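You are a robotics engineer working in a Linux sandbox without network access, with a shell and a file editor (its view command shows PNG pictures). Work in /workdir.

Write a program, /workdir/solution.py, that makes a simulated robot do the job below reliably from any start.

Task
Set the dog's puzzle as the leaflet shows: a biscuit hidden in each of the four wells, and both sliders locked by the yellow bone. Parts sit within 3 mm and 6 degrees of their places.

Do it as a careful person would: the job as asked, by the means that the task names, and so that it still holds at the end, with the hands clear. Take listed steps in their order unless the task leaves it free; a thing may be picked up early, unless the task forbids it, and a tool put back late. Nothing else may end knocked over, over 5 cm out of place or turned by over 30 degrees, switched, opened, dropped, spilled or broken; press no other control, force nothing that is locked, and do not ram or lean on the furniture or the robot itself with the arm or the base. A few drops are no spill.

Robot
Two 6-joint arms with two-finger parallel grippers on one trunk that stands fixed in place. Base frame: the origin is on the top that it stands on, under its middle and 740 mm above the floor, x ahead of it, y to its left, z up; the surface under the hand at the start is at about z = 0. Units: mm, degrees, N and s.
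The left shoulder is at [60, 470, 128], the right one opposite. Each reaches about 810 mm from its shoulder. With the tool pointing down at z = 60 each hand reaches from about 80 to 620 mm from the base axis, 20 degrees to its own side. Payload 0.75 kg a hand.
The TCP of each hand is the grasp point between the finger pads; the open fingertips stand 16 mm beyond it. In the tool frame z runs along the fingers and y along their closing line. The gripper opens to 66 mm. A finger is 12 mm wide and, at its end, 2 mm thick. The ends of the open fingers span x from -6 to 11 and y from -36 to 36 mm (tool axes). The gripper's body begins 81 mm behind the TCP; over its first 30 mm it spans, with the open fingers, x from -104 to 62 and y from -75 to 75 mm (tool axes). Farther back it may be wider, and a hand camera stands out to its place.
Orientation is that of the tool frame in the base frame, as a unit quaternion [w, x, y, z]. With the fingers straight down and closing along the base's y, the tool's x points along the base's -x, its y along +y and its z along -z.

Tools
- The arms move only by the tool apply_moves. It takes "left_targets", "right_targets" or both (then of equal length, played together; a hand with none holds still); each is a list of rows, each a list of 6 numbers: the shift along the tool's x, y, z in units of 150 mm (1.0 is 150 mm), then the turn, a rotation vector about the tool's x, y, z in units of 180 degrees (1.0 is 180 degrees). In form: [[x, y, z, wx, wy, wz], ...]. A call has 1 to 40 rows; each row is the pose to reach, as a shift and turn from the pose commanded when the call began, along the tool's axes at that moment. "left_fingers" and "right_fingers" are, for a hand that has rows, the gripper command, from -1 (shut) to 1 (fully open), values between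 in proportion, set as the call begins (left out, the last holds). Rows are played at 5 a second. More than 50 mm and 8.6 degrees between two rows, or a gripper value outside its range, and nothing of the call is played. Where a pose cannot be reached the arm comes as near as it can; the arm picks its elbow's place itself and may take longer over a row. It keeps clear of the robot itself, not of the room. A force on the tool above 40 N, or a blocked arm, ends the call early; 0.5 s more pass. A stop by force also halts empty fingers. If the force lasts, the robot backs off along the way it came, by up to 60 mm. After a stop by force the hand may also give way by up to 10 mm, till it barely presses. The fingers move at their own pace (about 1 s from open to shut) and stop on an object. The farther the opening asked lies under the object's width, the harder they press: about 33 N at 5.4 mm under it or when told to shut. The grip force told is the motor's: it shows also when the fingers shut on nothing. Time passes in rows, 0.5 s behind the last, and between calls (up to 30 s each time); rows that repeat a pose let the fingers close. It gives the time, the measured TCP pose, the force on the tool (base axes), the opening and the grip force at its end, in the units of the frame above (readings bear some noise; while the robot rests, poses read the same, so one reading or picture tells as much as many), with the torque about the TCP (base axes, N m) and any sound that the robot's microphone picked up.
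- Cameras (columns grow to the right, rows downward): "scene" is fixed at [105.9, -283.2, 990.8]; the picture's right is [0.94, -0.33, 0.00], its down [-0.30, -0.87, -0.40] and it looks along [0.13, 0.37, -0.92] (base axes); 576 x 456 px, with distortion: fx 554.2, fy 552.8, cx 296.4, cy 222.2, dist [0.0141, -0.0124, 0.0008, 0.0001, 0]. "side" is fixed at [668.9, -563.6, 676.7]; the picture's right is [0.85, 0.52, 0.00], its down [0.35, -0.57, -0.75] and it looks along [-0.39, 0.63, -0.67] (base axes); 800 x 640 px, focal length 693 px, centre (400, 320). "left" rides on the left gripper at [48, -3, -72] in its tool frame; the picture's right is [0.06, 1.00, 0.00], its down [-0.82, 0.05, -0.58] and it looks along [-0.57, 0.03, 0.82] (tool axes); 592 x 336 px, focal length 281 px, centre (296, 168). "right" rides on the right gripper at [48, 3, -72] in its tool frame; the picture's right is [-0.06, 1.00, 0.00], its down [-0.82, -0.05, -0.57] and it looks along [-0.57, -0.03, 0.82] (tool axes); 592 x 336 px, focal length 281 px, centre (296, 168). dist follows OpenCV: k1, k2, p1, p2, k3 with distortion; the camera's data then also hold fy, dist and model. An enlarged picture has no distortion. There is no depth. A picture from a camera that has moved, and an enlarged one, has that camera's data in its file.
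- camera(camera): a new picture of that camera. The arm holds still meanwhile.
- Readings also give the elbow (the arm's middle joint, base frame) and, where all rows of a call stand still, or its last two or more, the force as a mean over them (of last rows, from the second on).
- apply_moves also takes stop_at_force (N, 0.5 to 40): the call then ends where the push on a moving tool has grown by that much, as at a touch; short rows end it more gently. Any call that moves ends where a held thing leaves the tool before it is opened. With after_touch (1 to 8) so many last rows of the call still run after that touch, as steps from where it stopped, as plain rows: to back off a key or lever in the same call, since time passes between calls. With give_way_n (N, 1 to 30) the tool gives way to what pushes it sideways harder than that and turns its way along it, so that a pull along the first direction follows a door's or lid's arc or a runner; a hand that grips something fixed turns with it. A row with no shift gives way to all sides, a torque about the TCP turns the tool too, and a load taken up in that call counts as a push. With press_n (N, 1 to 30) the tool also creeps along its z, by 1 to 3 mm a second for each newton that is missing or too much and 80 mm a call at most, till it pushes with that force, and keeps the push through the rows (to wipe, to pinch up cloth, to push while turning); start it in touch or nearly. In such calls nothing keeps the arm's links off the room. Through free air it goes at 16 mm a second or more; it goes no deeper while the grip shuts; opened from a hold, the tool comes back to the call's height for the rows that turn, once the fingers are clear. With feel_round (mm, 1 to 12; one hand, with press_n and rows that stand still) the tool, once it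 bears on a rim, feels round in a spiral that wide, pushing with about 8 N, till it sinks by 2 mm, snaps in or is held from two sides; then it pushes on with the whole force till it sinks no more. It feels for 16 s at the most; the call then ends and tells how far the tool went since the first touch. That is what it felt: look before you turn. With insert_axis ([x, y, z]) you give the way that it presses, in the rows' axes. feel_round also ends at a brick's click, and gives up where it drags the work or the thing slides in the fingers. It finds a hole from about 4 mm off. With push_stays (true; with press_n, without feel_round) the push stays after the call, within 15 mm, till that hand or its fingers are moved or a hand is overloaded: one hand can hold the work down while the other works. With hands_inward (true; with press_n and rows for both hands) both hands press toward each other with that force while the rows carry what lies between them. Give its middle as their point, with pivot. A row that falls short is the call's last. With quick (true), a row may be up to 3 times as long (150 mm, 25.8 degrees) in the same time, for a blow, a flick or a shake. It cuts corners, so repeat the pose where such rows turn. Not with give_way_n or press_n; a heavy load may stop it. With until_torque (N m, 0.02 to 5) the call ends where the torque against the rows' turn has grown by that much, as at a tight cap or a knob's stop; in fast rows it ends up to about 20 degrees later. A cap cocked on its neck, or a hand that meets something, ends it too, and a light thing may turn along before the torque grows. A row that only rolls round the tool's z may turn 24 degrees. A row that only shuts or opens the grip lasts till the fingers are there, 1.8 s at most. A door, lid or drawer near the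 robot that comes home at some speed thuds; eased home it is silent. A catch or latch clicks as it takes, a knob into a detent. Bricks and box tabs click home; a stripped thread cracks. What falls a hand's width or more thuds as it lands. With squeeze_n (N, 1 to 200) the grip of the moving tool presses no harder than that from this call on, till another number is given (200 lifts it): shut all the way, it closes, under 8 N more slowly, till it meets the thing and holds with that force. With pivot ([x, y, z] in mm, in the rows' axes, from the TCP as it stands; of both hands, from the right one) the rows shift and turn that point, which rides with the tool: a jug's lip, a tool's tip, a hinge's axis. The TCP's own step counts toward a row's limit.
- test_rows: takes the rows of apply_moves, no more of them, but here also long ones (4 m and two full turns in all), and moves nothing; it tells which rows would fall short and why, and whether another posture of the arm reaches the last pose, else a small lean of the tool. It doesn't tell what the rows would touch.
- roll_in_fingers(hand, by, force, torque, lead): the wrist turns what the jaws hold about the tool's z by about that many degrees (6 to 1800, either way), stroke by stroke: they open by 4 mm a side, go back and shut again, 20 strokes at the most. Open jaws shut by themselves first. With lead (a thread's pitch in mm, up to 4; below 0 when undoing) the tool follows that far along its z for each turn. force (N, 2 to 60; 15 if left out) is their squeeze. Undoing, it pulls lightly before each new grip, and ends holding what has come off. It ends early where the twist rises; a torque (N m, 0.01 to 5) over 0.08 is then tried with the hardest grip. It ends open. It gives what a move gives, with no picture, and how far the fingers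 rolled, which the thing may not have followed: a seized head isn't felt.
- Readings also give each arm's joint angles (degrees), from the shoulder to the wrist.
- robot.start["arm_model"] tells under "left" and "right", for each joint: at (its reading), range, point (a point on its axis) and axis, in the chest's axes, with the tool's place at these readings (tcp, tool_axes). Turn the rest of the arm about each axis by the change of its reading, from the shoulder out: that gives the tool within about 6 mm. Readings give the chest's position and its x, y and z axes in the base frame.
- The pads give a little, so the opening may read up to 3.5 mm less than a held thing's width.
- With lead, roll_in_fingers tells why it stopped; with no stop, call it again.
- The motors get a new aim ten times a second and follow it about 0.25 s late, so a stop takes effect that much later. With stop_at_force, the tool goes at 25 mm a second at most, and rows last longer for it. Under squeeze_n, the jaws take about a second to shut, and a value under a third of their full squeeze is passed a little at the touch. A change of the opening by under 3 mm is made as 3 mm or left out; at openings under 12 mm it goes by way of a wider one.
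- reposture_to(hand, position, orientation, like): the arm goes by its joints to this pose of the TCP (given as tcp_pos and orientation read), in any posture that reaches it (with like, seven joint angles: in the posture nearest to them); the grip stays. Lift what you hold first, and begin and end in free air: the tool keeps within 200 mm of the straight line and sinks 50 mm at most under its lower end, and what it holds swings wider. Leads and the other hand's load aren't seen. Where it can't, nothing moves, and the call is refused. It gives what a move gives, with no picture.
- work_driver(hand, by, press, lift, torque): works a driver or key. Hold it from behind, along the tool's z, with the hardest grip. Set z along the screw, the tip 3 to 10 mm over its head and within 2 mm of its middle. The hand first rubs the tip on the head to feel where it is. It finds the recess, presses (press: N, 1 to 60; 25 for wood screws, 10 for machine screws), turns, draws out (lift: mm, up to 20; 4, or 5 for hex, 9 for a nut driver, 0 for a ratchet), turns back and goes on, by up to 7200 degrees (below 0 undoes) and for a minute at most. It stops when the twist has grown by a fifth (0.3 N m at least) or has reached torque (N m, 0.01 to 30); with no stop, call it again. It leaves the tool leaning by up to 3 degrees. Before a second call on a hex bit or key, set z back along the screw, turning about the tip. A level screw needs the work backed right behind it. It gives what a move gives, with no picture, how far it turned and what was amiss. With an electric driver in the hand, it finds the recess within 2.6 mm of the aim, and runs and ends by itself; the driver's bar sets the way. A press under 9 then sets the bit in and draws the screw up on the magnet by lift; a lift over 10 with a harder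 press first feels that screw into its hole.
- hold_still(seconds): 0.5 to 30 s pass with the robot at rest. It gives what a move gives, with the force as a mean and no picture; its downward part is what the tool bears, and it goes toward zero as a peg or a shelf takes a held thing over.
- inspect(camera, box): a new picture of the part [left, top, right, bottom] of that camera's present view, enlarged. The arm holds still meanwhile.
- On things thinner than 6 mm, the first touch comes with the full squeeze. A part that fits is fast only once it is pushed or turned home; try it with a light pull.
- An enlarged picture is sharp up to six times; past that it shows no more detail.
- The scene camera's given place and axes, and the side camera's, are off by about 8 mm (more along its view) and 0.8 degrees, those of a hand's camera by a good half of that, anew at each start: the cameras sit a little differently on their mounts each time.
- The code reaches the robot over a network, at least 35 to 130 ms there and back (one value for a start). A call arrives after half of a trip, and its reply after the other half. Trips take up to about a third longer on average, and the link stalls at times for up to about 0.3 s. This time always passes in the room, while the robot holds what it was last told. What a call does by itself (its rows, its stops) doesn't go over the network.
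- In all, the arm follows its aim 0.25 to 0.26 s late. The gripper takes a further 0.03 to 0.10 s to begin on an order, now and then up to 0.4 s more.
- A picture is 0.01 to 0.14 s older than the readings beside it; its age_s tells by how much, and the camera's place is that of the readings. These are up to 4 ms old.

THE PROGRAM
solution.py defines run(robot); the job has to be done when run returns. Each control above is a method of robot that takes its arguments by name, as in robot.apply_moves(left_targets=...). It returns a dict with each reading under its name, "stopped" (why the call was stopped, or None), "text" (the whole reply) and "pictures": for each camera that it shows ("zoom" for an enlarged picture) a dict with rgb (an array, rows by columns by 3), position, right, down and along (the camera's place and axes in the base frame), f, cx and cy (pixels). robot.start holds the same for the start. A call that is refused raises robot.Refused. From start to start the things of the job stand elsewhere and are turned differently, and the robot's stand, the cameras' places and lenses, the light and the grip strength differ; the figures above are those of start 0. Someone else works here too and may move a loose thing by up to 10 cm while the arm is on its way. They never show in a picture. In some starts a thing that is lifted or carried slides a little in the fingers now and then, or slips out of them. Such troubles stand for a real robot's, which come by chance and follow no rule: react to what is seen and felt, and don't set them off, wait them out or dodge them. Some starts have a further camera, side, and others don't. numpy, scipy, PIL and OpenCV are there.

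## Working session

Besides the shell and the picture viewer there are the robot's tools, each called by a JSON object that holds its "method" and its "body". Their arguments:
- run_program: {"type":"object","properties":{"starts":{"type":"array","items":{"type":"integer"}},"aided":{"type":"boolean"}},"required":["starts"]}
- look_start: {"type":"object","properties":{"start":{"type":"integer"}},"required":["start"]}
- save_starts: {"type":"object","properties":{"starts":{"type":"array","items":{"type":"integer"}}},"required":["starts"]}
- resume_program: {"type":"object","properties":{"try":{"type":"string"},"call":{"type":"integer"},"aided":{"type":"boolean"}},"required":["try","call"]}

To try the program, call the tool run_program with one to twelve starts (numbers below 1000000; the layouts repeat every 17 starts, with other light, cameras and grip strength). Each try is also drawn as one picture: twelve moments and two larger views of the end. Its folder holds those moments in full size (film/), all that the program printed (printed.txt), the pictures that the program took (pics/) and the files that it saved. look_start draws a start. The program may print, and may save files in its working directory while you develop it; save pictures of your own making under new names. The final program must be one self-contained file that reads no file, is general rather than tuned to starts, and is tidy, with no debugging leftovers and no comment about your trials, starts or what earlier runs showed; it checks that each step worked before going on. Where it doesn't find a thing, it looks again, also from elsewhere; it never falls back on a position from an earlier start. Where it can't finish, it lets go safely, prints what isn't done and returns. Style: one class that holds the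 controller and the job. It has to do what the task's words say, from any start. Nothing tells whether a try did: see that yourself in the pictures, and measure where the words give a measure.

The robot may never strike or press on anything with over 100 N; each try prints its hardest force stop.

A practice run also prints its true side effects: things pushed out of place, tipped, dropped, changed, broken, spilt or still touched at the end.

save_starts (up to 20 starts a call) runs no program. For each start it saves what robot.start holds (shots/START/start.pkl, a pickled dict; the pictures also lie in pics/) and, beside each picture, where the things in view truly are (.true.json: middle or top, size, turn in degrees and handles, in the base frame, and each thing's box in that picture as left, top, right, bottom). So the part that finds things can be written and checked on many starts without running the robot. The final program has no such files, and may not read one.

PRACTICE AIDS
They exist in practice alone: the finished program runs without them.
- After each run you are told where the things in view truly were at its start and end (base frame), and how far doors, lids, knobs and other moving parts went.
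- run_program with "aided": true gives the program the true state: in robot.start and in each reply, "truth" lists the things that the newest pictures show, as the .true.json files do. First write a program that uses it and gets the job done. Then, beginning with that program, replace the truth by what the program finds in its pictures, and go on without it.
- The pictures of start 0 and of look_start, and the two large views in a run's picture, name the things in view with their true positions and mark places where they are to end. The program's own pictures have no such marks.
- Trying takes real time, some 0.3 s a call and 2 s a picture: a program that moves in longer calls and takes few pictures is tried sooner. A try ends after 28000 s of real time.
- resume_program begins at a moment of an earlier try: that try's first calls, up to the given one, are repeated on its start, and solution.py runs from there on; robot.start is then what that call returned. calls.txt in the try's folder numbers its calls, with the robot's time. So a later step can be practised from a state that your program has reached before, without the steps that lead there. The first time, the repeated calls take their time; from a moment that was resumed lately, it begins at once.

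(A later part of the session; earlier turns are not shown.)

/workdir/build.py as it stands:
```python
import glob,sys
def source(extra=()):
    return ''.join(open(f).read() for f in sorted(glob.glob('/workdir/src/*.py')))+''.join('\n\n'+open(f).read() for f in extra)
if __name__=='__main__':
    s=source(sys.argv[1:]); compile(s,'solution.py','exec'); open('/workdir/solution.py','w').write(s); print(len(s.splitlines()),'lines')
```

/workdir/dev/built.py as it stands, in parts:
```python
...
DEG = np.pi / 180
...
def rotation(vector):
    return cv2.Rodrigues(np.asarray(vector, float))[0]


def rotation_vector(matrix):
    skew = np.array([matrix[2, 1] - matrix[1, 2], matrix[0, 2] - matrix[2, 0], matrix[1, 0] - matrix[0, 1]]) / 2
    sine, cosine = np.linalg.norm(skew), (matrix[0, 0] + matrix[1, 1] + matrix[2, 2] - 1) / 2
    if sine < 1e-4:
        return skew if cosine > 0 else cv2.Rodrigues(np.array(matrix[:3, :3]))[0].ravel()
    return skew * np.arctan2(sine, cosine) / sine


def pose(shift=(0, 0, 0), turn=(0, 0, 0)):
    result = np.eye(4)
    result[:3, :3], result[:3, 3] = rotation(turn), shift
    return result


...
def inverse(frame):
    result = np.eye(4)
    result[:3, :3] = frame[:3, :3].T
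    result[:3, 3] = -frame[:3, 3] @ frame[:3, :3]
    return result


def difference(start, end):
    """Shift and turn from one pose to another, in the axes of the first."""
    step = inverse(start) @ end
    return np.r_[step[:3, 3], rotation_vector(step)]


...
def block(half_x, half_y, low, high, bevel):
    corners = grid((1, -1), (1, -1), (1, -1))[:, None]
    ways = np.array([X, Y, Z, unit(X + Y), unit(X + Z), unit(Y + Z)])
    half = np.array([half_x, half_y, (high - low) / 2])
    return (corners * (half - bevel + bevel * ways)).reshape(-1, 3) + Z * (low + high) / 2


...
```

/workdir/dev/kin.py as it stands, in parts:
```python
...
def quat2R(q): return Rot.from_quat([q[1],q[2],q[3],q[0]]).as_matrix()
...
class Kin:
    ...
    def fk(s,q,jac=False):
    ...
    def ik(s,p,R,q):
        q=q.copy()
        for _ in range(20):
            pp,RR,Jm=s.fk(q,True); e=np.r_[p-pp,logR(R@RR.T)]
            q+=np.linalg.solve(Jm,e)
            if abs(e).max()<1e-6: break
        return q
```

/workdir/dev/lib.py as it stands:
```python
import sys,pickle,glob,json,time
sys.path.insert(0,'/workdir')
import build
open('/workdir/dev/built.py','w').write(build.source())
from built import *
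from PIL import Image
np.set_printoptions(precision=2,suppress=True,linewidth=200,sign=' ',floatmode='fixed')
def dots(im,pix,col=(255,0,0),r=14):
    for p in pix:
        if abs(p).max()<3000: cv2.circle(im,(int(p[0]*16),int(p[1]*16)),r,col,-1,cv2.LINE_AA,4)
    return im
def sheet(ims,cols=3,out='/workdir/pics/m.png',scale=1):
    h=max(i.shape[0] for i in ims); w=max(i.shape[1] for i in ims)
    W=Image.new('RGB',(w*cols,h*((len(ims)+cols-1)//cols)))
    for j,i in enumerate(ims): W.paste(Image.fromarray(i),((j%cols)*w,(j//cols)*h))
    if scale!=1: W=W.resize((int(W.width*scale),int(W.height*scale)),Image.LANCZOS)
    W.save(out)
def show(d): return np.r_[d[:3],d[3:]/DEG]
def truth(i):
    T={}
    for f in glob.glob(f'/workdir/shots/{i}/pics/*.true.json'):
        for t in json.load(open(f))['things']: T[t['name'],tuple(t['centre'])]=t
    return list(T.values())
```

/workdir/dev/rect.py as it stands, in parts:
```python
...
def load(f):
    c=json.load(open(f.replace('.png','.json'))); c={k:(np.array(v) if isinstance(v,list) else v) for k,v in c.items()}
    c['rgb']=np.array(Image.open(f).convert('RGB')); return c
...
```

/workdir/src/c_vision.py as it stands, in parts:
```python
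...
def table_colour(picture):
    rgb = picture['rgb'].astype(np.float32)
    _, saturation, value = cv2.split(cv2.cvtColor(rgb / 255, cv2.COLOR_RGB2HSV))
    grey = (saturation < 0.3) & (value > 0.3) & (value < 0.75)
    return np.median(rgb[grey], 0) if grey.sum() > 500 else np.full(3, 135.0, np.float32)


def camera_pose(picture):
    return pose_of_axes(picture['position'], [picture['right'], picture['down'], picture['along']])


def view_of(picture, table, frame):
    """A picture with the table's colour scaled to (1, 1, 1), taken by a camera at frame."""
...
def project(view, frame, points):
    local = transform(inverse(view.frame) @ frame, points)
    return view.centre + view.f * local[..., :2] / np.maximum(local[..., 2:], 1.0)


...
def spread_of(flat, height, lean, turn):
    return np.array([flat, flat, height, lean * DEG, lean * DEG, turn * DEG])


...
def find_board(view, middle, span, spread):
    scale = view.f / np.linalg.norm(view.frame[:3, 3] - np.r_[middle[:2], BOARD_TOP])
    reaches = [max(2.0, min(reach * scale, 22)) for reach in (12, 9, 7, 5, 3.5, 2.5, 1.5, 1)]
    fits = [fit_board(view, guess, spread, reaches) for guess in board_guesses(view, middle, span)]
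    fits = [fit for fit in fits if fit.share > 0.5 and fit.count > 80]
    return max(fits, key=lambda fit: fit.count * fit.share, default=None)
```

```bash
cd /workdir && cat > dev/an5.py <<'E'
from lib import *
from kin import Kin
from scipy.optimize import least_squares
D=pickle.load(open('dev/b005.pkl','rb'))
def T(p,R): M=np.eye(4); M[:3,:3]=R; M[:3,3]=p; return M
def frames(k,q):
    R=np.eye(3); t=np.zeros(3); ax=[];pt=[]
    for i in range(6):
        ax.append(R@k.ax[i]); pt.append(R@k.pt[i]+t)
        Q=rotation(k.ax[i]*(q[i]-k.at[i])); t=R@(k.pt[i]-Q@k.pt[i])+t; R=R@Q
    return np.array(ax),np.array(pt),T(R@k.tcp+t,R@k.R)
for (run,h),d in D.items():
    if '15' in run: continue
    k=Kin({'arm_model':{h:d['model']},'chest position':d['chest']},h); rows=[r for r in d['rows'] if r['count']>250]
    A=[];y=[]
    if run.endswith('12') and h=='left': print(k.pt,k.ax,k.tcp)
    e=np.array([show(difference(frames(k,r['q'])[2],r['read'])) for r in rows]); 
    for r in rows:
        ax,pt,F=frames(k,r['q']); true=d['B']@inverse(r['seen']); p=r['read'][:3,3]
        J=np.vstack([np.cross(ax,p-pt).T,ax.T/DEG])*DEG
        y.append(np.r_[true[:3,3]-p,rotation_vector(true[:3,:3]@r['read'][:3,:3].T)/DEG])
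        R=r['read'][:3,:3]
        mount=np.block([[R,np.zeros((3,3))],[np.zeros((3,3)),R]])
        board=np.c_[np.eye(6)[:,:2],np.r_[np.cross(Z,p-d['B'][:3,3])*DEG,Z]]
        hand=p-R[:,2]*120
        tau=lambda j,c:np.cross(c-pt[j],-Z)@ax[j]/300
        flex=np.c_[J[:,1]*tau(1,pt[2]),J[:,1]*tau(1,hand),J[:,2]*tau(2,hand),J[:,3]*tau(3,hand),J[:,4]*tau(4,hand)]
        base=np.c_[np.r_[Z,0,0,0],np.r_[np.cross(X,p-pt[0])*DEG,X],np.r_[np.cross(Y,p-pt[0])*DEG,Y]]
        A.append(np.c_[J,board,mount,flex,base])
    A=np.array(A); y=np.array(y); W=np.array([1,1,1,3,3,3.])/.4
    print(run,h,len(rows),'raw',y.mean(0),y.std(0),'fk-read',e.mean(0),e.std(0))
    for name,sig in (('off',[3]*6+[.3,.3,.3]+[.3]*3+[.4]*3+[1e-4]*5+[1e-4]*3),('flex',[3]*6+[.3,.3,.3]+[.3]*3+[.4]*3+[2]*5+[1e-4]*3),('base',[3]*6+[.3,.3,.3]+[.3]*3+[.4]*3+[2]*5+[3,1,1])):
        M=(A*W[:,None]).reshape(-1,A.shape[2]); x=np.linalg.solve(M.T@M+np.diag(1/np.square(sig)),M.T@(y*W).ravel())
        print('  ',name,(y-A@x).std(0),'off',x[:6],'b',x[6:9],'m',x[9:15],'flex',x[15:20],x[20:])
E
python3 dev/an5.py
```

```text
[[  60.20  470.20   80.00]
 [  60.20  470.20  128.00]
 [ 131.00  410.20  419.50]
 [ 283.50  280.80  423.10]
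 [ 359.70  216.20  424.90]
 [ 358.70  217.10  320.10]] [[ 0.00  0.00 -1.00]
 [ 0.65  0.76  0.00]
 [ 0.65  0.76  0.00]
 [-0.76  0.65 -0.02]
 [ 0.65  0.76  0.00]
 [ 0.01 -0.01  1.00]] [ 357.90  217.90  225.10]
runs/005_start12 left 22 raw [-2.77 -5.12 -0.74 -1.29 -0.79  1.49] [ 1.29  0.85  0.73  0.30  0.28  0.26] fk-read [-0.05  0.05 -0.09 -0.02 -0.02 -0.01] [ 0.31  0.33  0.29  0.05  0.05  0.05]
   off [ 0.37  0.33  0.42  0.08  0.10  0.12] off [ 0.58 -0.26  0.51 -0.07 -1.84  1.29] b [-0.49  0.79  0.71] m [ 0.94 -0.12  0.42  0.15  0.12 -0.06] flex [ 0.00  0.00 -0.00  0.00 -0.00] [-0.00 -0.00 -0.00]
   flex [ 0.37  0.30  0.37  0.08  0.09  0.13] off [ 0.58 -1.32  1.55 -0.06 -1.94  1.30] b [-0.36  0.54  0.70] m [ 0.94 -0.15  0.23  0.14  0.13 -0.05] flex [-0.53  0.80 -0.87 -0.04 -1.12] [-0.00  0.00 -0.00]
   base [ 0.33  0.30  0.35  0.09  0.10  0.12] off [ 0.51 -0.56  1.12  0.08 -1.84  1.32] b [-0.18  0.20  0.62] m [ 0.90 -0.14  0.08  0.16  0.17 -0.04] flex [-0.46  0.79 -0.60 -0.03 -0.98] [-0.67 -0.60 -0.48]
runs/005_start12 right 21 raw [-1.68  2.21  1.82  1.04  0.60 -4.75] [ 0.76  0.74  0.81  0.94  0.47  0.25] fk-read [-0.03 -0.08  0.15  0.01  0.00 -0.01] [ 0.32  0.27  0.37  0.06  0.08  0.06]
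   off [ 0.28  0.46  0.71  0.11  0.10  0.10] off [-0.22 -0.38  0.29  1.27 -0.76  4.67] b [-0.28 -0.60  0.07] m [ 0.66  0.10  0.23 -0.13 -0.01  0.07] flex [ 0.00  0.00 -0.00  0.00 -0.00] [-0.00  0.00  0.00]
   flex [ 0.29  0.45  0.65  0.11  0.10  0.10] off [-0.22 -0.08  0.93  1.28 -0.76  4.62] b [-0.23 -0.47  0.03] m [ 0.67  0.03  0.28 -0.13  0.00  0.07] flex [ 0.43 -0.38 -0.63  0.54  0.16] [-0.00  0.00  0.00]
   base [ 0.30  0.43  0.64  0.11  0.10  0.08] off [-0.15 -0.25  0.75  1.11 -0.61  4.62] b [-0.11 -0.22 -0.04] m [ 0.74  0.05  0.12 -0.13 -0.01  0.07] flex [ 0.35 -0.23 -0.53  0.52  0.40] [-1.26  0.16  0.11]
runs/005_start3 left 21 raw [-2.43 -7.28  0.48  0.06 -4.04 -3.73] [ 1.95  0.96  2.01  0.28  0.40  0.95] fk-read [ 0.12  0.06  0.07  0.01  0.00  0.01] [ 0.25  0.25  0.29  0.07  0.05  0.06]
   off [ 0.35  0.25  0.31  0.07  0.09  0.10] off [ 2.07  0.28 -0.66 -3.97 -1.05 -2.07] b [ 0.04 -0.32  0.39] m [ 0.88 -0.07 -0.11  0.13 -0.02  0.04] flex [-0.00 -0.00  0.00  0.00  0.00] [ 0.00 -0.00  0.00]
   flex [ 0.36  0.24  0.30  0.07  0.08  0.09] off [ 2.07  0.55 -0.55 -3.97 -1.00 -2.06] b [ 0.03 -0.28  0.39] m [ 0.88 -0.07  0.01  0.12 -0.04  0.04] flex [ 0.09 -0.19 -0.17  0.55  0.77] [ 0.00 -0.00  0.00]
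   base [ 0.19  0.21  0.19  0.06  0.06  0.08] off [ 2.24 -0.35 -0.98 -4.30 -1.02 -2.10] b [-0.05 -0.08  0.59] m [ 0.77 -0.06 -0.04  0.12 -0.04  0.04] flex [ 0.23 -0.25  0.36  0.24  0.32] [-0.23  0.65  0.63]
runs/005_start3 right 22 raw [ 0.80 -3.23 -0.31 -0.49  0.65  0.12] [ 0.63  0.33  0.43  0.15  0.09  0.16] fk-read [-0.08 -0.11  0.17 -0.01  0.02 -0.01] [ 0.38  0.29  0.30  0.06  0.06  0.05]
   off [ 0.19  0.22  0.15  0.07  0.05  0.10] off [-0.38 -0.03  0.04  0.45  0.67 -0.48] b [-0.00 -0.05  0.08] m [ 0.68 -0.09  0.12 -0.12  0.01 -0.01] flex [-0.00 -0.00  0.00  0.00  0.00] [-0.00  0.00 -0.00]
   flex [ 0.19  0.22  0.12  0.07  0.05  0.10] off [-0.38  0.25 -0.24  0.45  0.68 -0.50] b [-0.03 -0.13  0.06] m [ 0.67 -0.09  0.10 -0.12  0.01 -0.01] flex [ 0.06 -0.18  0.24 -0.02 -0.07] [-0.00  0.00 -0.00]
   base [ 0.19  0.21  0.12  0.07  0.05  0.11] off [-0.39  0.28 -0.16  0.48  0.76 -0.50] b [-0.00 -0.05  0.08] m [ 0.67 -0.10  0.02 -0.12  0.02 -0.01] flex [-0.02 -0.10  0.10  0.03  0.00] [-0.57  0.11 -0.07]
runs/005_start5 left 21 raw [-2.12 -0.49  1.57 -1.48  1.40  1.54] [ 1.01  0.83  1.22  0.18  0.13  0.37] fk-read [ 0.01 -0.06  0.10  0.01 -0.02  0.01] [ 0.21  0.24  0.26  0.08  0.05  0.08]
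   off [ 0.21  0.29  0.36  0.08  0.07  0.06] off [-0.48 -0.42  0.36  1.96 -0.76  0.71] b [-0.55  1.25  0.36] m [ 0.81  0.06  0.31  0.09 -0.04 -0.02] flex [ 0.00  0.00 -0.00  0.00 -0.00] [-0.00 -0.00  0.00]
   flex [ 0.24  0.31  0.21  0.07  0.07  0.06] off [-0.49 -1.06  1.23  1.98 -0.81  0.66] b [-0.42  0.93  0.40] m [ 0.82  0.06  0.40  0.09 -0.03 -0.02] flex [-0.07  0.36 -0.76  0.49  0.05] [-0.00 -0.00  0.00]
   base [ 0.20  0.27  0.19  0.07  0.07  0.07] off [-0.44 -0.07  0.75  1.90 -0.66  0.72] b [-0.16  0.29  0.39] m [ 0.81  0.06  0.06  0.09  0.00 -0.03] flex [ 0.09  0.20 -0.41  0.58 -0.13] [-1.44 -0.83 -0.28]
runs/005_start5 right 17 raw [ 1.62 -6.55  2.22 -0.29  3.97 -1.30] [ 1.46  0.96  1.67  0.23  0.22  0.64] fk-read [-0.12  0.09  0.00  0.01 -0.01  0.02] [ 0.16  0.32  0.27  0.08  0.06  0.06]
   off [ 0.36  0.37  0.27  0.10  0.13  0.10] off [-1.90 -0.11 -0.23  3.80  1.90  0.43] b [ 0.09 -0.01  0.80] m [ 0.74 -0.12  0.24 -0.22 -0.01  0.03] flex [-0.00 -0.00 -0.00  0.00 -0.00] [-0.00  0.00  0.00]
   flex [ 0.36  0.31  0.23  0.10  0.13  0.10] off [-1.90 -0.58  0.44  3.80  1.89  0.42] b [ 0.02 -0.20  0.80] m [ 0.78 -0.16  0.02 -0.22 -0.02  0.03] flex [-0.71  0.59 -0.69 -0.08 -0.57] [-0.00  0.00  0.00]
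   base [ 0.35  0.31  0.23  0.10  0.12  0.10] off [-1.87  0.02  0.47  3.75  1.85  0.40] b [ 0.06 -0.07  0.75] m [ 0.78 -0.16  0.05 -0.22 -0.01  0.03] flex [-0.72  0.56 -0.74  0.07 -0.58] [ 0.41  0.50 -0.10]
runs/005_start8 left 21 raw [-2.71 -7.41 -0.35 -0.05 -4.14 -4.12] [ 1.93  1.40  1.84  0.39  0.36  0.72] fk-read [-0.06  0.04 -0.36 -0.02 -0.00  0.02] [ 0.21  0.20  0.27  0.04  0.06  0.06]
   off [ 0.24  0.20  0.21  0.07  0.08  0.08] off [ 2.22  0.07 -0.16 -4.03 -1.69 -2.07] b [-0.09  0.14  0.34] m [ 0.71 -0.15  0.09  0.15 -0.05  0.03] flex [-0.00 -0.00 -0.00  0.00 -0.00] [-0.00 -0.00  0.00]
   flex [ 0.23  0.20  0.20  0.06  0.08  0.08] off [ 2.22  0.38 -0.20 -4.02 -1.69 -2.06] b [-0.09  0.14  0.33] m [ 0.72 -0.16  0.07  0.15 -0.05  0.03] flex [ 0.20 -0.27  0.04  0.38 -0.28] [-0.00 -0.00  0.00]
   base [ 0.25  0.17  0.17  0.06  0.08  0.06] off [ 2.28 -0.19 -0.28 -4.14 -1.54 -2.06] b [-0.06  0.01  0.40] m [ 0.72 -0.13 -0.13  0.15 -0.05  0.03] flex [ 0.15 -0.13  0.08  0.25 -0.25] [-1.37  0.20  0.22]
runs/005_start8 right 21 raw [-3.17  6.02 -0.20  0.61 -2.47  0.57] [ 0.98  1.02  0.87  0.26  0.14  0.30] fk-read [ 0.01  0.06 -0.07 -0.02 -0.00 -0.00] [ 0.31  0.20  0.37  0.08  0.06  0.06]
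   off [ 0.24  0.19  0.20  0.07  0.08  0.10] off [ 1.40  0.16 -0.20 -2.16 -1.38  0.16] b [-0.18 -0.24 -0.85] m [ 0.97  0.02 -0.03 -0.15 -0.09  0.00] flex [ 0.00  0.00 -0.00 -0.00 -0.00] [ 0.00 -0.00 -0.00]
   flex [ 0.24  0.19  0.15  0.06  0.08  0.10] off [ 1.40  0.14 -0.40 -2.16 -1.41  0.18] b [-0.13 -0.10 -0.82] m [ 0.98  0.03 -0.04 -0.15 -0.08  0.00] flex [ 0.30 -0.14  0.27 -0.13 -0.63] [-0.00 -0.00 -0.00]
   base [ 0.23  0.20  0.16  0.06  0.08  0.10] off [ 1.37  0.09 -0.49 -2.10 -1.40  0.18] b [-0.12 -0.09 -0.79] m [ 0.99  0.04 -0.04 -0.15 -0.08  0.00] flex [ 0.25 -0.09  0.35 -0.13 -0.58] [-0.10 -0.02 -0.06]
```

```bash
cd /workdir && cat > dev/an6.py <<'E'
from lib import *
from kin import *
for run in ('runs/007_start12','runs/006_start12','runs/005_start8','runs/005_start3'):
  log=pickle.load(open(run+'/log.pkl','rb'))
  for h in ('left','right'):
    k=Kin(log[0],h); E=[];Tq=[];Q=[]
    for d in log[1:]:
        if d.get('hand')!=h or d['stopped']: continue
        q=np.radians(np.array(d[h+'_joint angles'])[J]); q=k.ik(np.array(d[h+'_tcp_pos']),quat2R(d[h+'_orientation']),q); qc=k.ik(*d['cmd'][h],q); Jm=k.fk(q,True)[2]
        if abs(qc-q).max()>.08: continue
        E.append(np.degrees(qc-q)); Tq.append(Jm.T@np.r_[np.array(d[h+'_ft_force'])/1000,d[h+'_moment']]); Q.append(np.degrees(q))
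    if len(E)<15: continue
    E=np.array(E);Tq=np.array(Tq); print(run,h,len(E))
    for j in range(6):
        a,b=np.polyfit(E[:,j],Tq[:,j],1); print('  j',j+1,'Nm/rad %.1f zero at %.2f resid %.3f'%(a/DEG,-b/a,(Tq[:,j]-a*E[:,j]-b).std()),'err pct',np.percentile(E[:,j],[2,15,50,85,98]),'tau',np.percentile(Tq[:,j],[2,15,50,85,98]))
E
python3 dev/an6.py; cat dev/an4.py; python3 dev/an4.py | head -30
```

```text
runs/007_start12 left 204
  j 1 Nm/rad -12.2 zero at 0.34 resid 0.264 err pct [-0.37 -0.20 -0.06  0.08  0.26] tau [-0.41 -0.22  0.10  0.37  0.59]
  j 2 Nm/rad 36.5 zero at 0.15 resid 1.757 err pct [-2.54 -0.37  0.34  0.83  1.05] tau [-2.84 -2.31  0.54  1.71  3.19]
  j 3 Nm/rad -180.3 zero at 0.64 resid 2.879 err pct [-1.14 -0.56  0.20  1.07  2.09] tau [-5.96 -2.73  3.06  5.01  6.10]
  j 4 Nm/rad -21.3 zero at 0.36 resid 0.130 err pct [-0.16 -0.01  0.15  0.26  0.35] tau [-0.21 -0.07  0.10  0.23  0.34]
  j 5 Nm/rad 88.0 zero at -1.85 resid 2.626 err pct [-1.91 -1.42 -1.09 -0.72 -0.22] tau [-5.25 -0.99  2.04  3.53  5.13]
  j 6 Nm/rad -2.9 zero at 0.23 resid 0.031 err pct [-0.51 -0.24 -0.02  0.14  0.36] tau [-0.05 -0.02  0.02  0.05  0.08]
runs/006_start12 left 350
  j 1 Nm/rad -42.6 zero at -0.02 resid 0.285 err pct [-0.17 -0.07 -0.00  0.06  0.19] tau [-0.61 -0.30 -0.01  0.30  0.57]
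  j 2 Nm/rad -46.3 zero at -0.63 resid 1.033 err pct [-2.20 -0.68 -0.55 -0.14  0.20] tau [-2.13 -1.34 -0.11  1.15  2.12]
  j 3 Nm/rad -42.3 zero at 0.36 resid 2.172 err pct [-0.17  0.16  0.37  0.61  0.78] tau [-3.66 -2.36 -0.06  2.27  4.68]
  j 4 Nm/rad -12.0 zero at 0.23 resid 0.119 err pct [-0.06  0.05  0.16  0.28  0.43] tau [-0.24 -0.10  0.01  0.13  0.25]
  j 5 Nm/rad -107.5 zero at -0.81 resid 1.254 err pct [-1.35 -1.08 -0.81 -0.58 -0.33] tau [-2.44 -1.36 -0.03  1.45  2.66]
  j 6 Nm/rad -1.7 zero at -0.02 resid 0.025 err pct [-0.38 -0.20 -0.08  0.03  0.23] tau [-0.05 -0.02  0.00  0.03  0.06]
runs/005_start8 left 18
  j 1 Nm/rad -2.2 zero at 5.17 resid 0.418 err pct [-0.26 -0.16  0.08  1.21  1.37] tau [-0.60 -0.04  0.15  0.41  1.11]
  j 2 Nm/rad -10.3 zero at 1.78 resid 1.213 err pct [-2.17 -1.89 -0.77  0.42  0.74] tau [-1.85 -0.55  0.25  1.75  2.64]
  j 3 Nm/rad -247.4 zero at 0.45 resid 2.031 err pct [-0.70 -0.11  0.64  1.00  1.10] tau [-4.41 -3.50 -0.47  4.55  4.91]
  j 4 Nm/rad -19.2 zero at 0.16 resid 0.127 err pct [-0.48 -0.34  0.21  0.37  0.55] tau [-0.26 -0.13 -0.00  0.22  0.32]
  j 5 Nm/rad 76.1 zero at -0.53 resid 2.322 err pct [-0.93 -0.81 -0.64 -0.40 -0.19] tau [-3.47 -2.18 -0.71  3.11  4.06]
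  j 6 Nm/rad 0.2 zero at -1.28 resid 0.030 err pct [-0.42 -0.29  0.40  1.07  1.16] tau [-0.05 -0.02  0.01  0.04  0.05]
runs/005_start8 right 29
  j 1 Nm/rad -17.5 zero at 0.33 resid 0.439 err pct [-0.45 -0.24  0.08  0.56  0.93] tau [-0.90 -0.26  0.07  0.48  1.03]
  j 2 Nm/rad 57.6 zero at -1.04 resid 1.227 err pct [-2.07 -1.85 -0.55  0.34  0.79] tau [-1.76 -1.04  0.03  2.40  3.04]
  j 3 Nm/rad -314.5 zero at 0.62 resid 3.134 err pct [-0.58 -0.03  0.75  1.03  1.42] tau [-5.69 -4.70 -0.23  5.40  6.00]
  j 4 Nm/rad 2.3 zero at -0.35 resid 0.168 err pct [-0.52 -0.31  0.07  0.30  0.72] tau [-0.26 -0.16  0.01  0.19  0.35]
  j 5 Nm/rad 127.6 zero at -1.02 resid 3.002 err pct [-1.55 -1.32 -0.94 -0.57 -0.40] tau [-4.31 -3.41 -0.23  3.86  4.27]
  j 6 Nm/rad -0.3 zero at -0.37 resid 0.033 err pct [-0.88 -0.34  0.37  0.67  1.04] tau [-0.05 -0.04  0.00  0.03  0.06]
runs/005_start3 left 18
  j 1 Nm/rad -51.2 zero at 0.24 resid 0.578 err pct [-0.32 -0.25  0.10  0.27  0.36] tau [-0.82 -0.30  0.21  0.40  1.66]
  j 2 Nm/rad 32.1 zero at -1.94 resid 1.552 err pct [-2.08 -1.89 -0.62  0.25  0.52] tau [-1.79 -0.64  0.03  2.92  3.54]
  j 3 Nm/rad -375.9 zero at 0.59 resid 1.891 err pct [-0.42 -0.14  0.75  1.04  1.27] tau [-4.91 -4.00 -1.80  5.68  6.32]
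  j 4 Nm/rad -32.7 zero at 0.07 resid 0.208 err pct [-0.40 -0.40  0.15  0.33  0.47] tau [-0.33 -0.25 -0.03  0.38  0.55]
  j 5 Nm/rad 71.5 zero at -0.84 resid 2.866 err pct [-1.27 -0.91 -0.63 -0.51 -0.36] tau [-3.53 -2.91 -0.86  4.13  4.85]
  j 6 Nm/rad -1.6 zero at 0.23 resid 0.028 err pct [-0.79 -0.55  0.14  0.45  0.63] tau [-0.04 -0.02  0.01  0.05  0.06]
runs/005_start3 right 29
  j 1 Nm/rad -5.4 zero at -0.58 resid 0.536 err pct [-0.41 -0.21 -0.01  0.95  1.47] tau [-1.44 -0.49  0.06  0.40  0.60]
  j 2 Nm/rad 36.7 zero at -1.41 resid 0.694 err pct [-1.83 -1.16  0.29  0.65  0.89] tau [-0.68 -0.12  0.93  1.79  2.24]
  j 3 Nm/rad -250.9 zero at 0.52 resid 2.087 err pct [-0.79 -0.48  0.01  0.90  1.07] tau [-4.54 -2.19  3.06  4.50  4.82]
  j 4 Nm/rad 5.8 zero at -0.16 resid 0.171 err pct [-0.50 -0.48  0.01  0.34  0.78] tau [-0.40 -0.12  0.01  0.20  0.29]
  j 5 Nm/rad 112.2 zero at -1.19 resid 2.265 err pct [-1.22 -0.76 -0.61 -0.46 -0.23] tau [-3.70 -1.41  2.54  3.11  3.56]
  j 6 Nm/rad -0.4 zero at 0.01 resid 0.025 err pct [-0.79 -0.19  0.42  1.12  1.44] tau [-0.05 -0.03  0.00  0.02  0.05]
import sys; sys.path.insert(0,'dev')
from kin import *
import pickle
np.set_printoptions(precision=2,suppress=True,linewidth=200,sign=' ',floatmode='fixed')
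log=pickle.load(open(sys.argv[1]+'/log.pkl','rb')); k=Kin(log[0],'left')
tags=[]
for d in log:
    if d['tag'][0].isdigit() and d['tag'] not in tags: tags.append(d['tag'])
for t in tags:
    E=[]
    for d in [d for d in log if d['tag']==t][1:]:
        p,R=d['cmd']['left']; u=(p-k.pt[1])*[1,1,0]; u/=np.linalg.norm(u); B=np.array([u,[-u[1],u[0],0],[0,0,1]])
        q=np.radians(np.array(d['left_joint angles'])[J])
        E.append(np.r_[B@(d['left_tcp_pos']-p),B@np.degrees(logR(quat2R(d['left_orientation'])@R.T)),np.degrees(k.ik(p,R,q)-q)])
    E=np.array(E); print(t,'mean',E.mean(0)[:6],'dq',E.mean(0)[6:],'std',E.std(0)[:6])Traceback (most recent call last):
  File "/workdir/dev/an4.py", line 5, in <module>
    log=pickle.load(open(sys.argv[1]+'/log.pkl','rb')); k=Kin(log[0],'left')
                         ~~~~~~~~^^^
IndexError: list index out of range
```

```bash
cd /workdir && cat > dev/an7.py <<'E'
from lib import *
from kin import *
for run in ('runs/007_start12','runs/006_start12','runs/005_start8','runs/005_start3'):
  log=pickle.load(open(run+'/log.pkl','rb'))
  for h in ('left','right'):
    k=Kin(log[0],h); A=[];y=[]
    for d in log[1:]:
        if d.get('hand')!=h or d['stopped']: continue
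        q=np.radians(np.array(d[h+'_joint angles'])[J]); q=k.ik(np.array(d[h+'_tcp_pos']),quat2R(d[h+'_orientation']),q); qc=k.ik(*d['cmd'][h],q); Jm=k.fk(q,True)[2]
        if abs(qc-q).max()>.08: continue
        P=np.linalg.pinv(Jm[:3].T/1000); A.append(np.c_[-P*(qc-q),P]); y.append(d[h+'_ft_force'])
    if len(A)<15: continue
    A=np.vstack(A); y=np.concatenate(y); x=np.linalg.solve(A.T@A+np.diag([1e-5]*6+[1e-1]*6),A.T@y); print(run,h,x,y.std(),(y-A@x).std())
E
python3 dev/an7.py; python3 dev/an4.py runs/007_start12; python3 - <<'E'
import pickle
log=pickle.load(open('/workdir/runs/007_start12/log.pkl','rb')); print(log[10]['text'])
E
```

```text
runs/007_start12 left [ 21.25 100.58 455.23  87.07 346.85  86.23   0.22   3.04  -1.83  -0.07  -0.11   0.99] 8.455703493419543 5.568101561119454
runs/006_start12 left [ 76.87 142.28 320.98 106.05 383.45 -11.54  -1.36  -0.98   1.21   3.61  -4.48   0.00] 4.413660025518694 3.6639186483027903
runs/005_start8 left [ -47.00  103.34  326.31   61.48 -118.58   -7.26    0.97   -0.72    3.51   -1.53    0.46   -0.35] 7.163837129239199 4.486403404882338
runs/005_start8 right [-13.63 112.90 452.34 -42.31  60.57  12.02  -0.01   0.89   4.28   0.24   0.83  -0.45] 9.69033921311665 6.875982498309522
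runs/005_start3 left [  90.38   61.53  526.09  376.56 -190.96  -26.71    1.85    2.47    4.75   -3.22    4.86   -0.03] 9.011626387666746 4.572596297839286
runs/005_start3 right [ -30.65  108.36  329.68 -100.24   51.51   -2.57   -0.20    1.81    2.23    0.27    1.69   -0.04] 7.340034051766651 4.531731841308819
0A mean [-0.23  0.53  4.41  0.21  0.39  0.00] dq [ 0.01 -0.04  0.88  0.20 -1.28 -0.05] std [ 0.95  1.24  1.78  0.04  0.17  0.04]
0B mean [-0.27  0.54  2.57  0.20  0.53 -0.01] dq [ 0.01 -0.18  0.79  0.20 -1.14 -0.02] std [ 0.93  0.57  2.21  0.04  0.21  0.04]
0C mean [-4.58 -0.77  1.88 -0.04  0.87  0.05] dq [-0.02  0.40 -0.31 -0.05 -0.97 -0.05] std [ 0.85  0.54  1.23  0.09  0.18  0.13]
0D mean [-5.30  1.00  1.32 -0.00  0.98 -0.02] dq [ 0.14  0.46 -0.53  0.02 -0.92  0.17] std [ 0.92  1.78  1.13  0.11  0.12  0.12]
0E mean [-4.61 -0.98  1.38  0.05  0.92  0.07] dq [-0.10  0.35 -0.34  0.05 -0.95 -0.18] std [ 0.62  0.45  0.94  0.16  0.14  0.08]
0F mean [-1.23  0.74  3.39  0.25  0.23 -0.01] dq [ 0.02  0.27  0.18  0.24 -0.69 -0.02] std [ 1.48  0.70  1.48  0.09  0.20  0.07]
1A mean [ -1.82  -0.93 -14.77   0.24   2.33  -0.09] dq [-0.15 -2.30  1.44  0.23 -1.48 -0.07] std [ 1.06  1.07  4.84  0.03  0.41  0.06]
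1B mean [ -1.70   0.45 -12.24   0.24   2.12  -0.11] dq [-0.01 -2.02  1.41  0.23 -1.50  0.08] std [ 0.77  0.87  3.80  0.03  0.37  0.06]
1C mean [-3.28 -1.21  0.75  0.08  1.16 -0.02] dq [-0.11 -0.20  0.51  0.05 -1.41 -0.09] std [ 0.93  0.67  0.95  0.16  0.15  0.18]
1D mean [-4.68 -0.42  0.22  0.07  1.05 -0.07] dq [-0.05  0.34 -0.61  0.06 -0.79 -0.01] std [ 1.01  1.07  1.20  0.11  0.32  0.05]
1E mean [-3.17 -0.93  0.38  0.13  0.95 -0.15] dq [-0.13 -0.02  0.09  0.14 -1.01  0.05] std [ 0.86  0.79  1.12  0.09  0.28  0.04]
1F mean [-1.27  0.56  3.07  0.26  0.25 -0.13] dq [-0.00  0.16  0.27  0.25 -0.70  0.12] std [ 0.93  1.06  1.83  0.04  0.22  0.05]
2A mean [-0.82  0.90  7.46  0.13 -0.10 -0.10] dq [ 0.11  0.89  0.45  0.16 -1.15  0.11] std [ 0.86  1.15  1.00  0.03  0.04  0.03]
2B mean [-0.69  0.48  6.42  0.06 -0.20 -0.09] dq [ 0.05  0.82  0.34  0.16 -0.93  0.05] std [ 0.87  0.31  0.59  0.04  0.05  0.05]
2C mean [-5.78 -0.79  2.82  0.07  0.75  0.08] dq [-0.11  0.75 -0.39  0.05 -1.15 -0.27] std [ 1.03  0.83  0.40  0.06  0.10  0.18]
2D mean [-6.52 -0.64  2.60  0.08  0.78  0.02] dq [-0.13  0.89 -0.60  0.09 -1.05 -0.18] std [ 0.68  1.05  0.98  0.12  0.14  0.13]
2E mean [-5.84 -0.50  2.44  0.09  0.72  0.02] dq [-0.09  0.80 -0.51  0.11 -1.00 -0.19] std [ 0.42  0.58  0.42  0.12  0.18  0.05]
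2F mean [-2.34  1.44  4.58  0.24  0.06 -0.03] dq [ 0.12  0.77 -0.04  0.27 -0.79  0.05] std [ 1.06  0.66  1.31  0.08  0.26  0.09]
t: 16.9
left_tcp_pos: [290.1, 38.6, 94.4]
left_orientation: [-0.001, 0.523, 0.853, 0.003]
left_ft_force: [2.8, -4.8, 4.6]
left_moment: [0.19, 0.14, 0.01]
left_width: 66.0
left_gripper_force: 0.0
left_joint angles: [62.0, 29.1, 0.0, 73.9, -0.2, 77.5, -1.0]
left_elbow: [153.0, 294.9, 360.9]
right_tcp_pos: [201.4, -451.7, 282.2]
right_orientation: [-0.004, 0.001, 1.0, 0.001]
right_ft_force: [3.8, 1.1, 0.4]
right_moment: [-0.01, -0.15, 0.0]
right_width: 66.0
right_gripper_force: 0.1
right_joint angles: [7.2, -39.3, 0.0, 113.0, 0.2, 106.7, 7.3]
right_elbow: [-83.0, -487.8, 398.0]
left joints allow a turn about the tool's z of: [170.0, -170.0]
chest position: [0.2, 0.2, 128.0]
chest axes: [[1.0, 0.0, 0.0], [0.0, 1.0, 0.0], [0.0, 0.0, 1.0]]
```

```bash
cd /workdir && cat > dev/t_leaf0.py <<'E'
from lib import *
ims=[]
for i,c in ((0,'side'),(1,'scene'),(4,'scene'),(5,'side'),(10,'side'),(7,'scene')):
    s=pickle.load(open(f'shots/{i}/start.pkl','rb')); p=s['pictures'][c]; v=view_of(p,table_colour(p),camera_pose(p)); T=truth(i)
    b=[t for t in T if 'board' in t['name']][0]; B=pose((*b['centre'][:2],0),Z*b['yaw']*DEG)
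    f=find_board(v,B[:3,3],60,spread_of(30,30,1.5,5))
    if f: v.frame=B@inverse(f.pose)@v.frame; print(show(difference(B,f.pose)),f.share,f.count)
    l=[t for t in T if t['name']=='leaflet'][0]; L=pose((*l['centre'][:2],0),Z*l['yaw']*DEG); print(l)
    C=np.array([[-210,-96.5,0],[210,-96.5,0],[210,96.5,265],[-210,96.5,265],[-210,-96.5,0],[-210,96.5,0],[210,96.5,0],[210,-96.5,0]])
    P=np.vstack([np.linspace(a,b,30) for a,b in zip(C,C[1:])]); ims.append(dots(p['rgb'].copy(),project(v,L,P)))
sheet(ims,3,scale=.8)
E
python3 dev/t_leaf0.py
```

```text
[-2.60 -0.53 -4.91 -0.19 -0.28 -0.51] 0.9724310776942355 776
{'name': 'leaflet', 'centre': [645.0, 67.0, 133.0], 'size': [420.0, 193.0, 265.0], 'yaw': -90.0, 'tilt': 0, 'foot_top_z': [0.0, 265.0], 'box': [68, 184, 382, 336]}
[-9.37 -4.54  3.94 -0.52 -0.05 -0.09] 0.9251040221914009 667Traceback (most recent call last):
  File "/workdir/dev/t_leaf0.py", line 8, in <module>
    l=[t for t in T if t['name']=='leaflet'][0]; L=pose((*l['centre'][:2],0),Z*l['yaw']*DEG); print(l)
      ~~~~~~~~~~~~~~~~~~~~~~~~~~~~~~~~~~~~~~^^^
IndexError: list index out of range
```

View /workdir/pics/m.png

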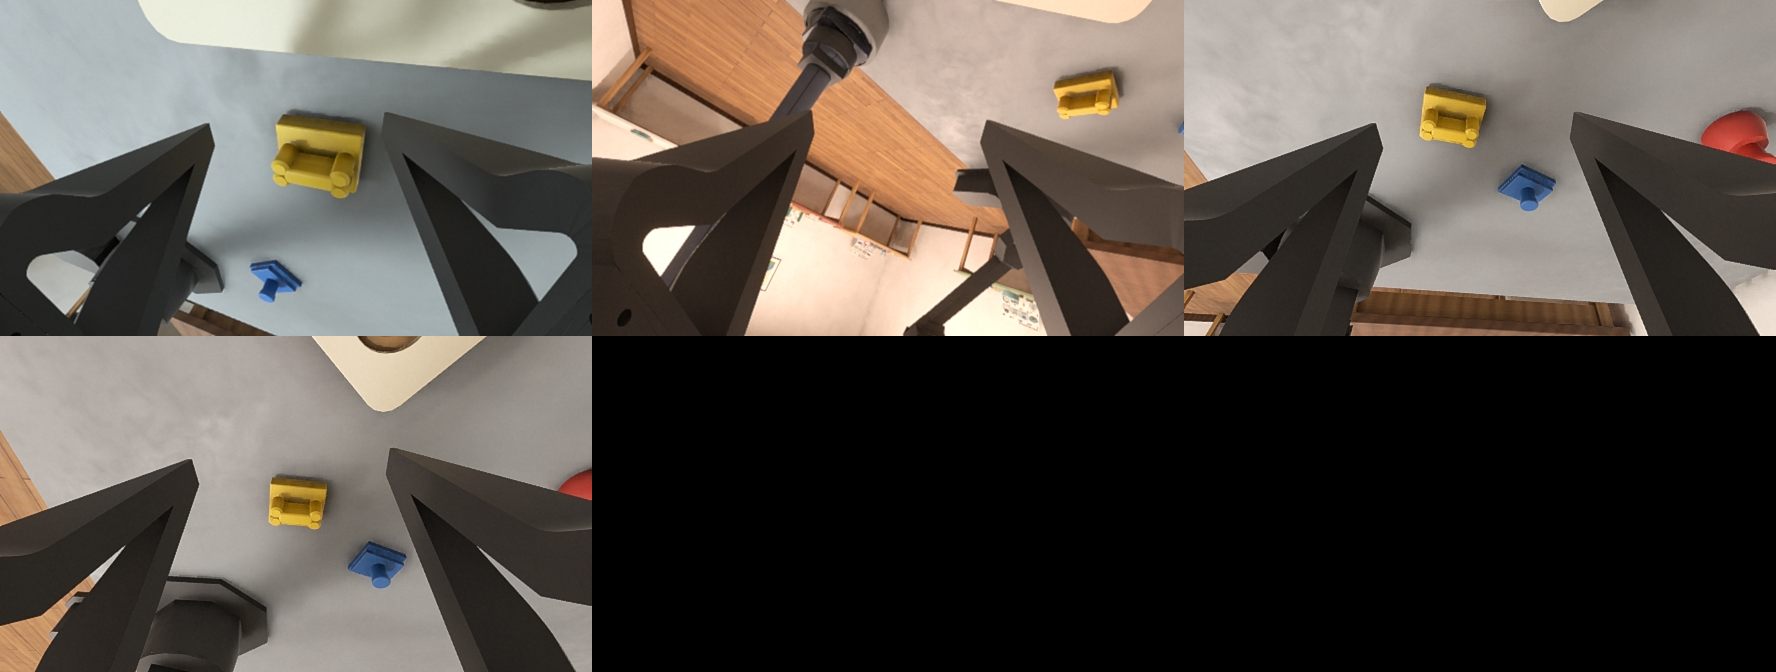

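```bash
cd /workdir && sed -i "s/(1,'scene')/(3,'scene')/" dev/t_leaf0.py && python3 dev/t_leaf0.py
```

```text
[-2.60 -0.53 -4.91 -0.19 -0.28 -0.51] 0.9724310776942355 776
{'name': 'leaflet', 'centre': [645.0, 67.0, 133.0], 'size': [420.0, 193.0, 265.0], 'yaw': -90.0, 'tilt': 0, 'foot_top_z': [0.0, 265.0], 'box': [68, 184, 382, 336]}
[ 4.40  1.68 -2.74  0.38 -1.05  0.49] 0.9422835633626098 751
{'name': 'leaflet', 'centre': [563.0, 181.0, 133.0], 'size': [420.0, 193.0, 265.0], 'yaw': -71.0, 'tilt': 0, 'foot_top_z': [0.0, 265.0], 'box': [146, 94, 592, 336]}
[-12.98  -3.78 -14.45  -0.86   0.62   0.42] 0.9008894536213469 709
{'name': 'leaflet', 'centre': [631.0, -97.0, 133.0], 'size': [420.0, 193.0, 265.0], 'yaw': -90.0, 'tilt': 0, 'foot_top_z': [0.0, 265.0], 'box': [36, 201, 342, 336]}
[-25.28   0.61 -10.65   0.30   0.35  -1.10] 0.9149484536082474 710
{'name': 'leaflet', 'centre': [662.0, 50.0, 133.0], 'size': [420.0, 193.0, 265.0], 'yaw': -82.0, 'tilt': 0, 'foot_top_z': [0.0, 265.0], 'box': [68, 207, 390, 336]}
[-1.29  4.04 -2.33  0.32  0.40  0.37] 0.9624530663329162 769
{'name': 'leaflet', 'centre': [511.0, -137.0, 133.0], 'size': [420.0, 193.0, 265.0], 'yaw': -86.0, 'tilt': 0, 'foot_top_z': [0.0, 265.0], 'box': [0, 102, 263, 336]}
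[ -1.92   9.33 -10.78   0.26  -0.24   0.40] 0.920253164556962 727
{'name': 'leaflet', 'centre': [586.0, -112.0, 133.0], 'size': [420.0, 193.0, 265.0], 'yaw': -97.0, 'tilt': 0, 'foot_top_z': [0.0, 265.0], 'box': [0, 125, 321, 336]}
```

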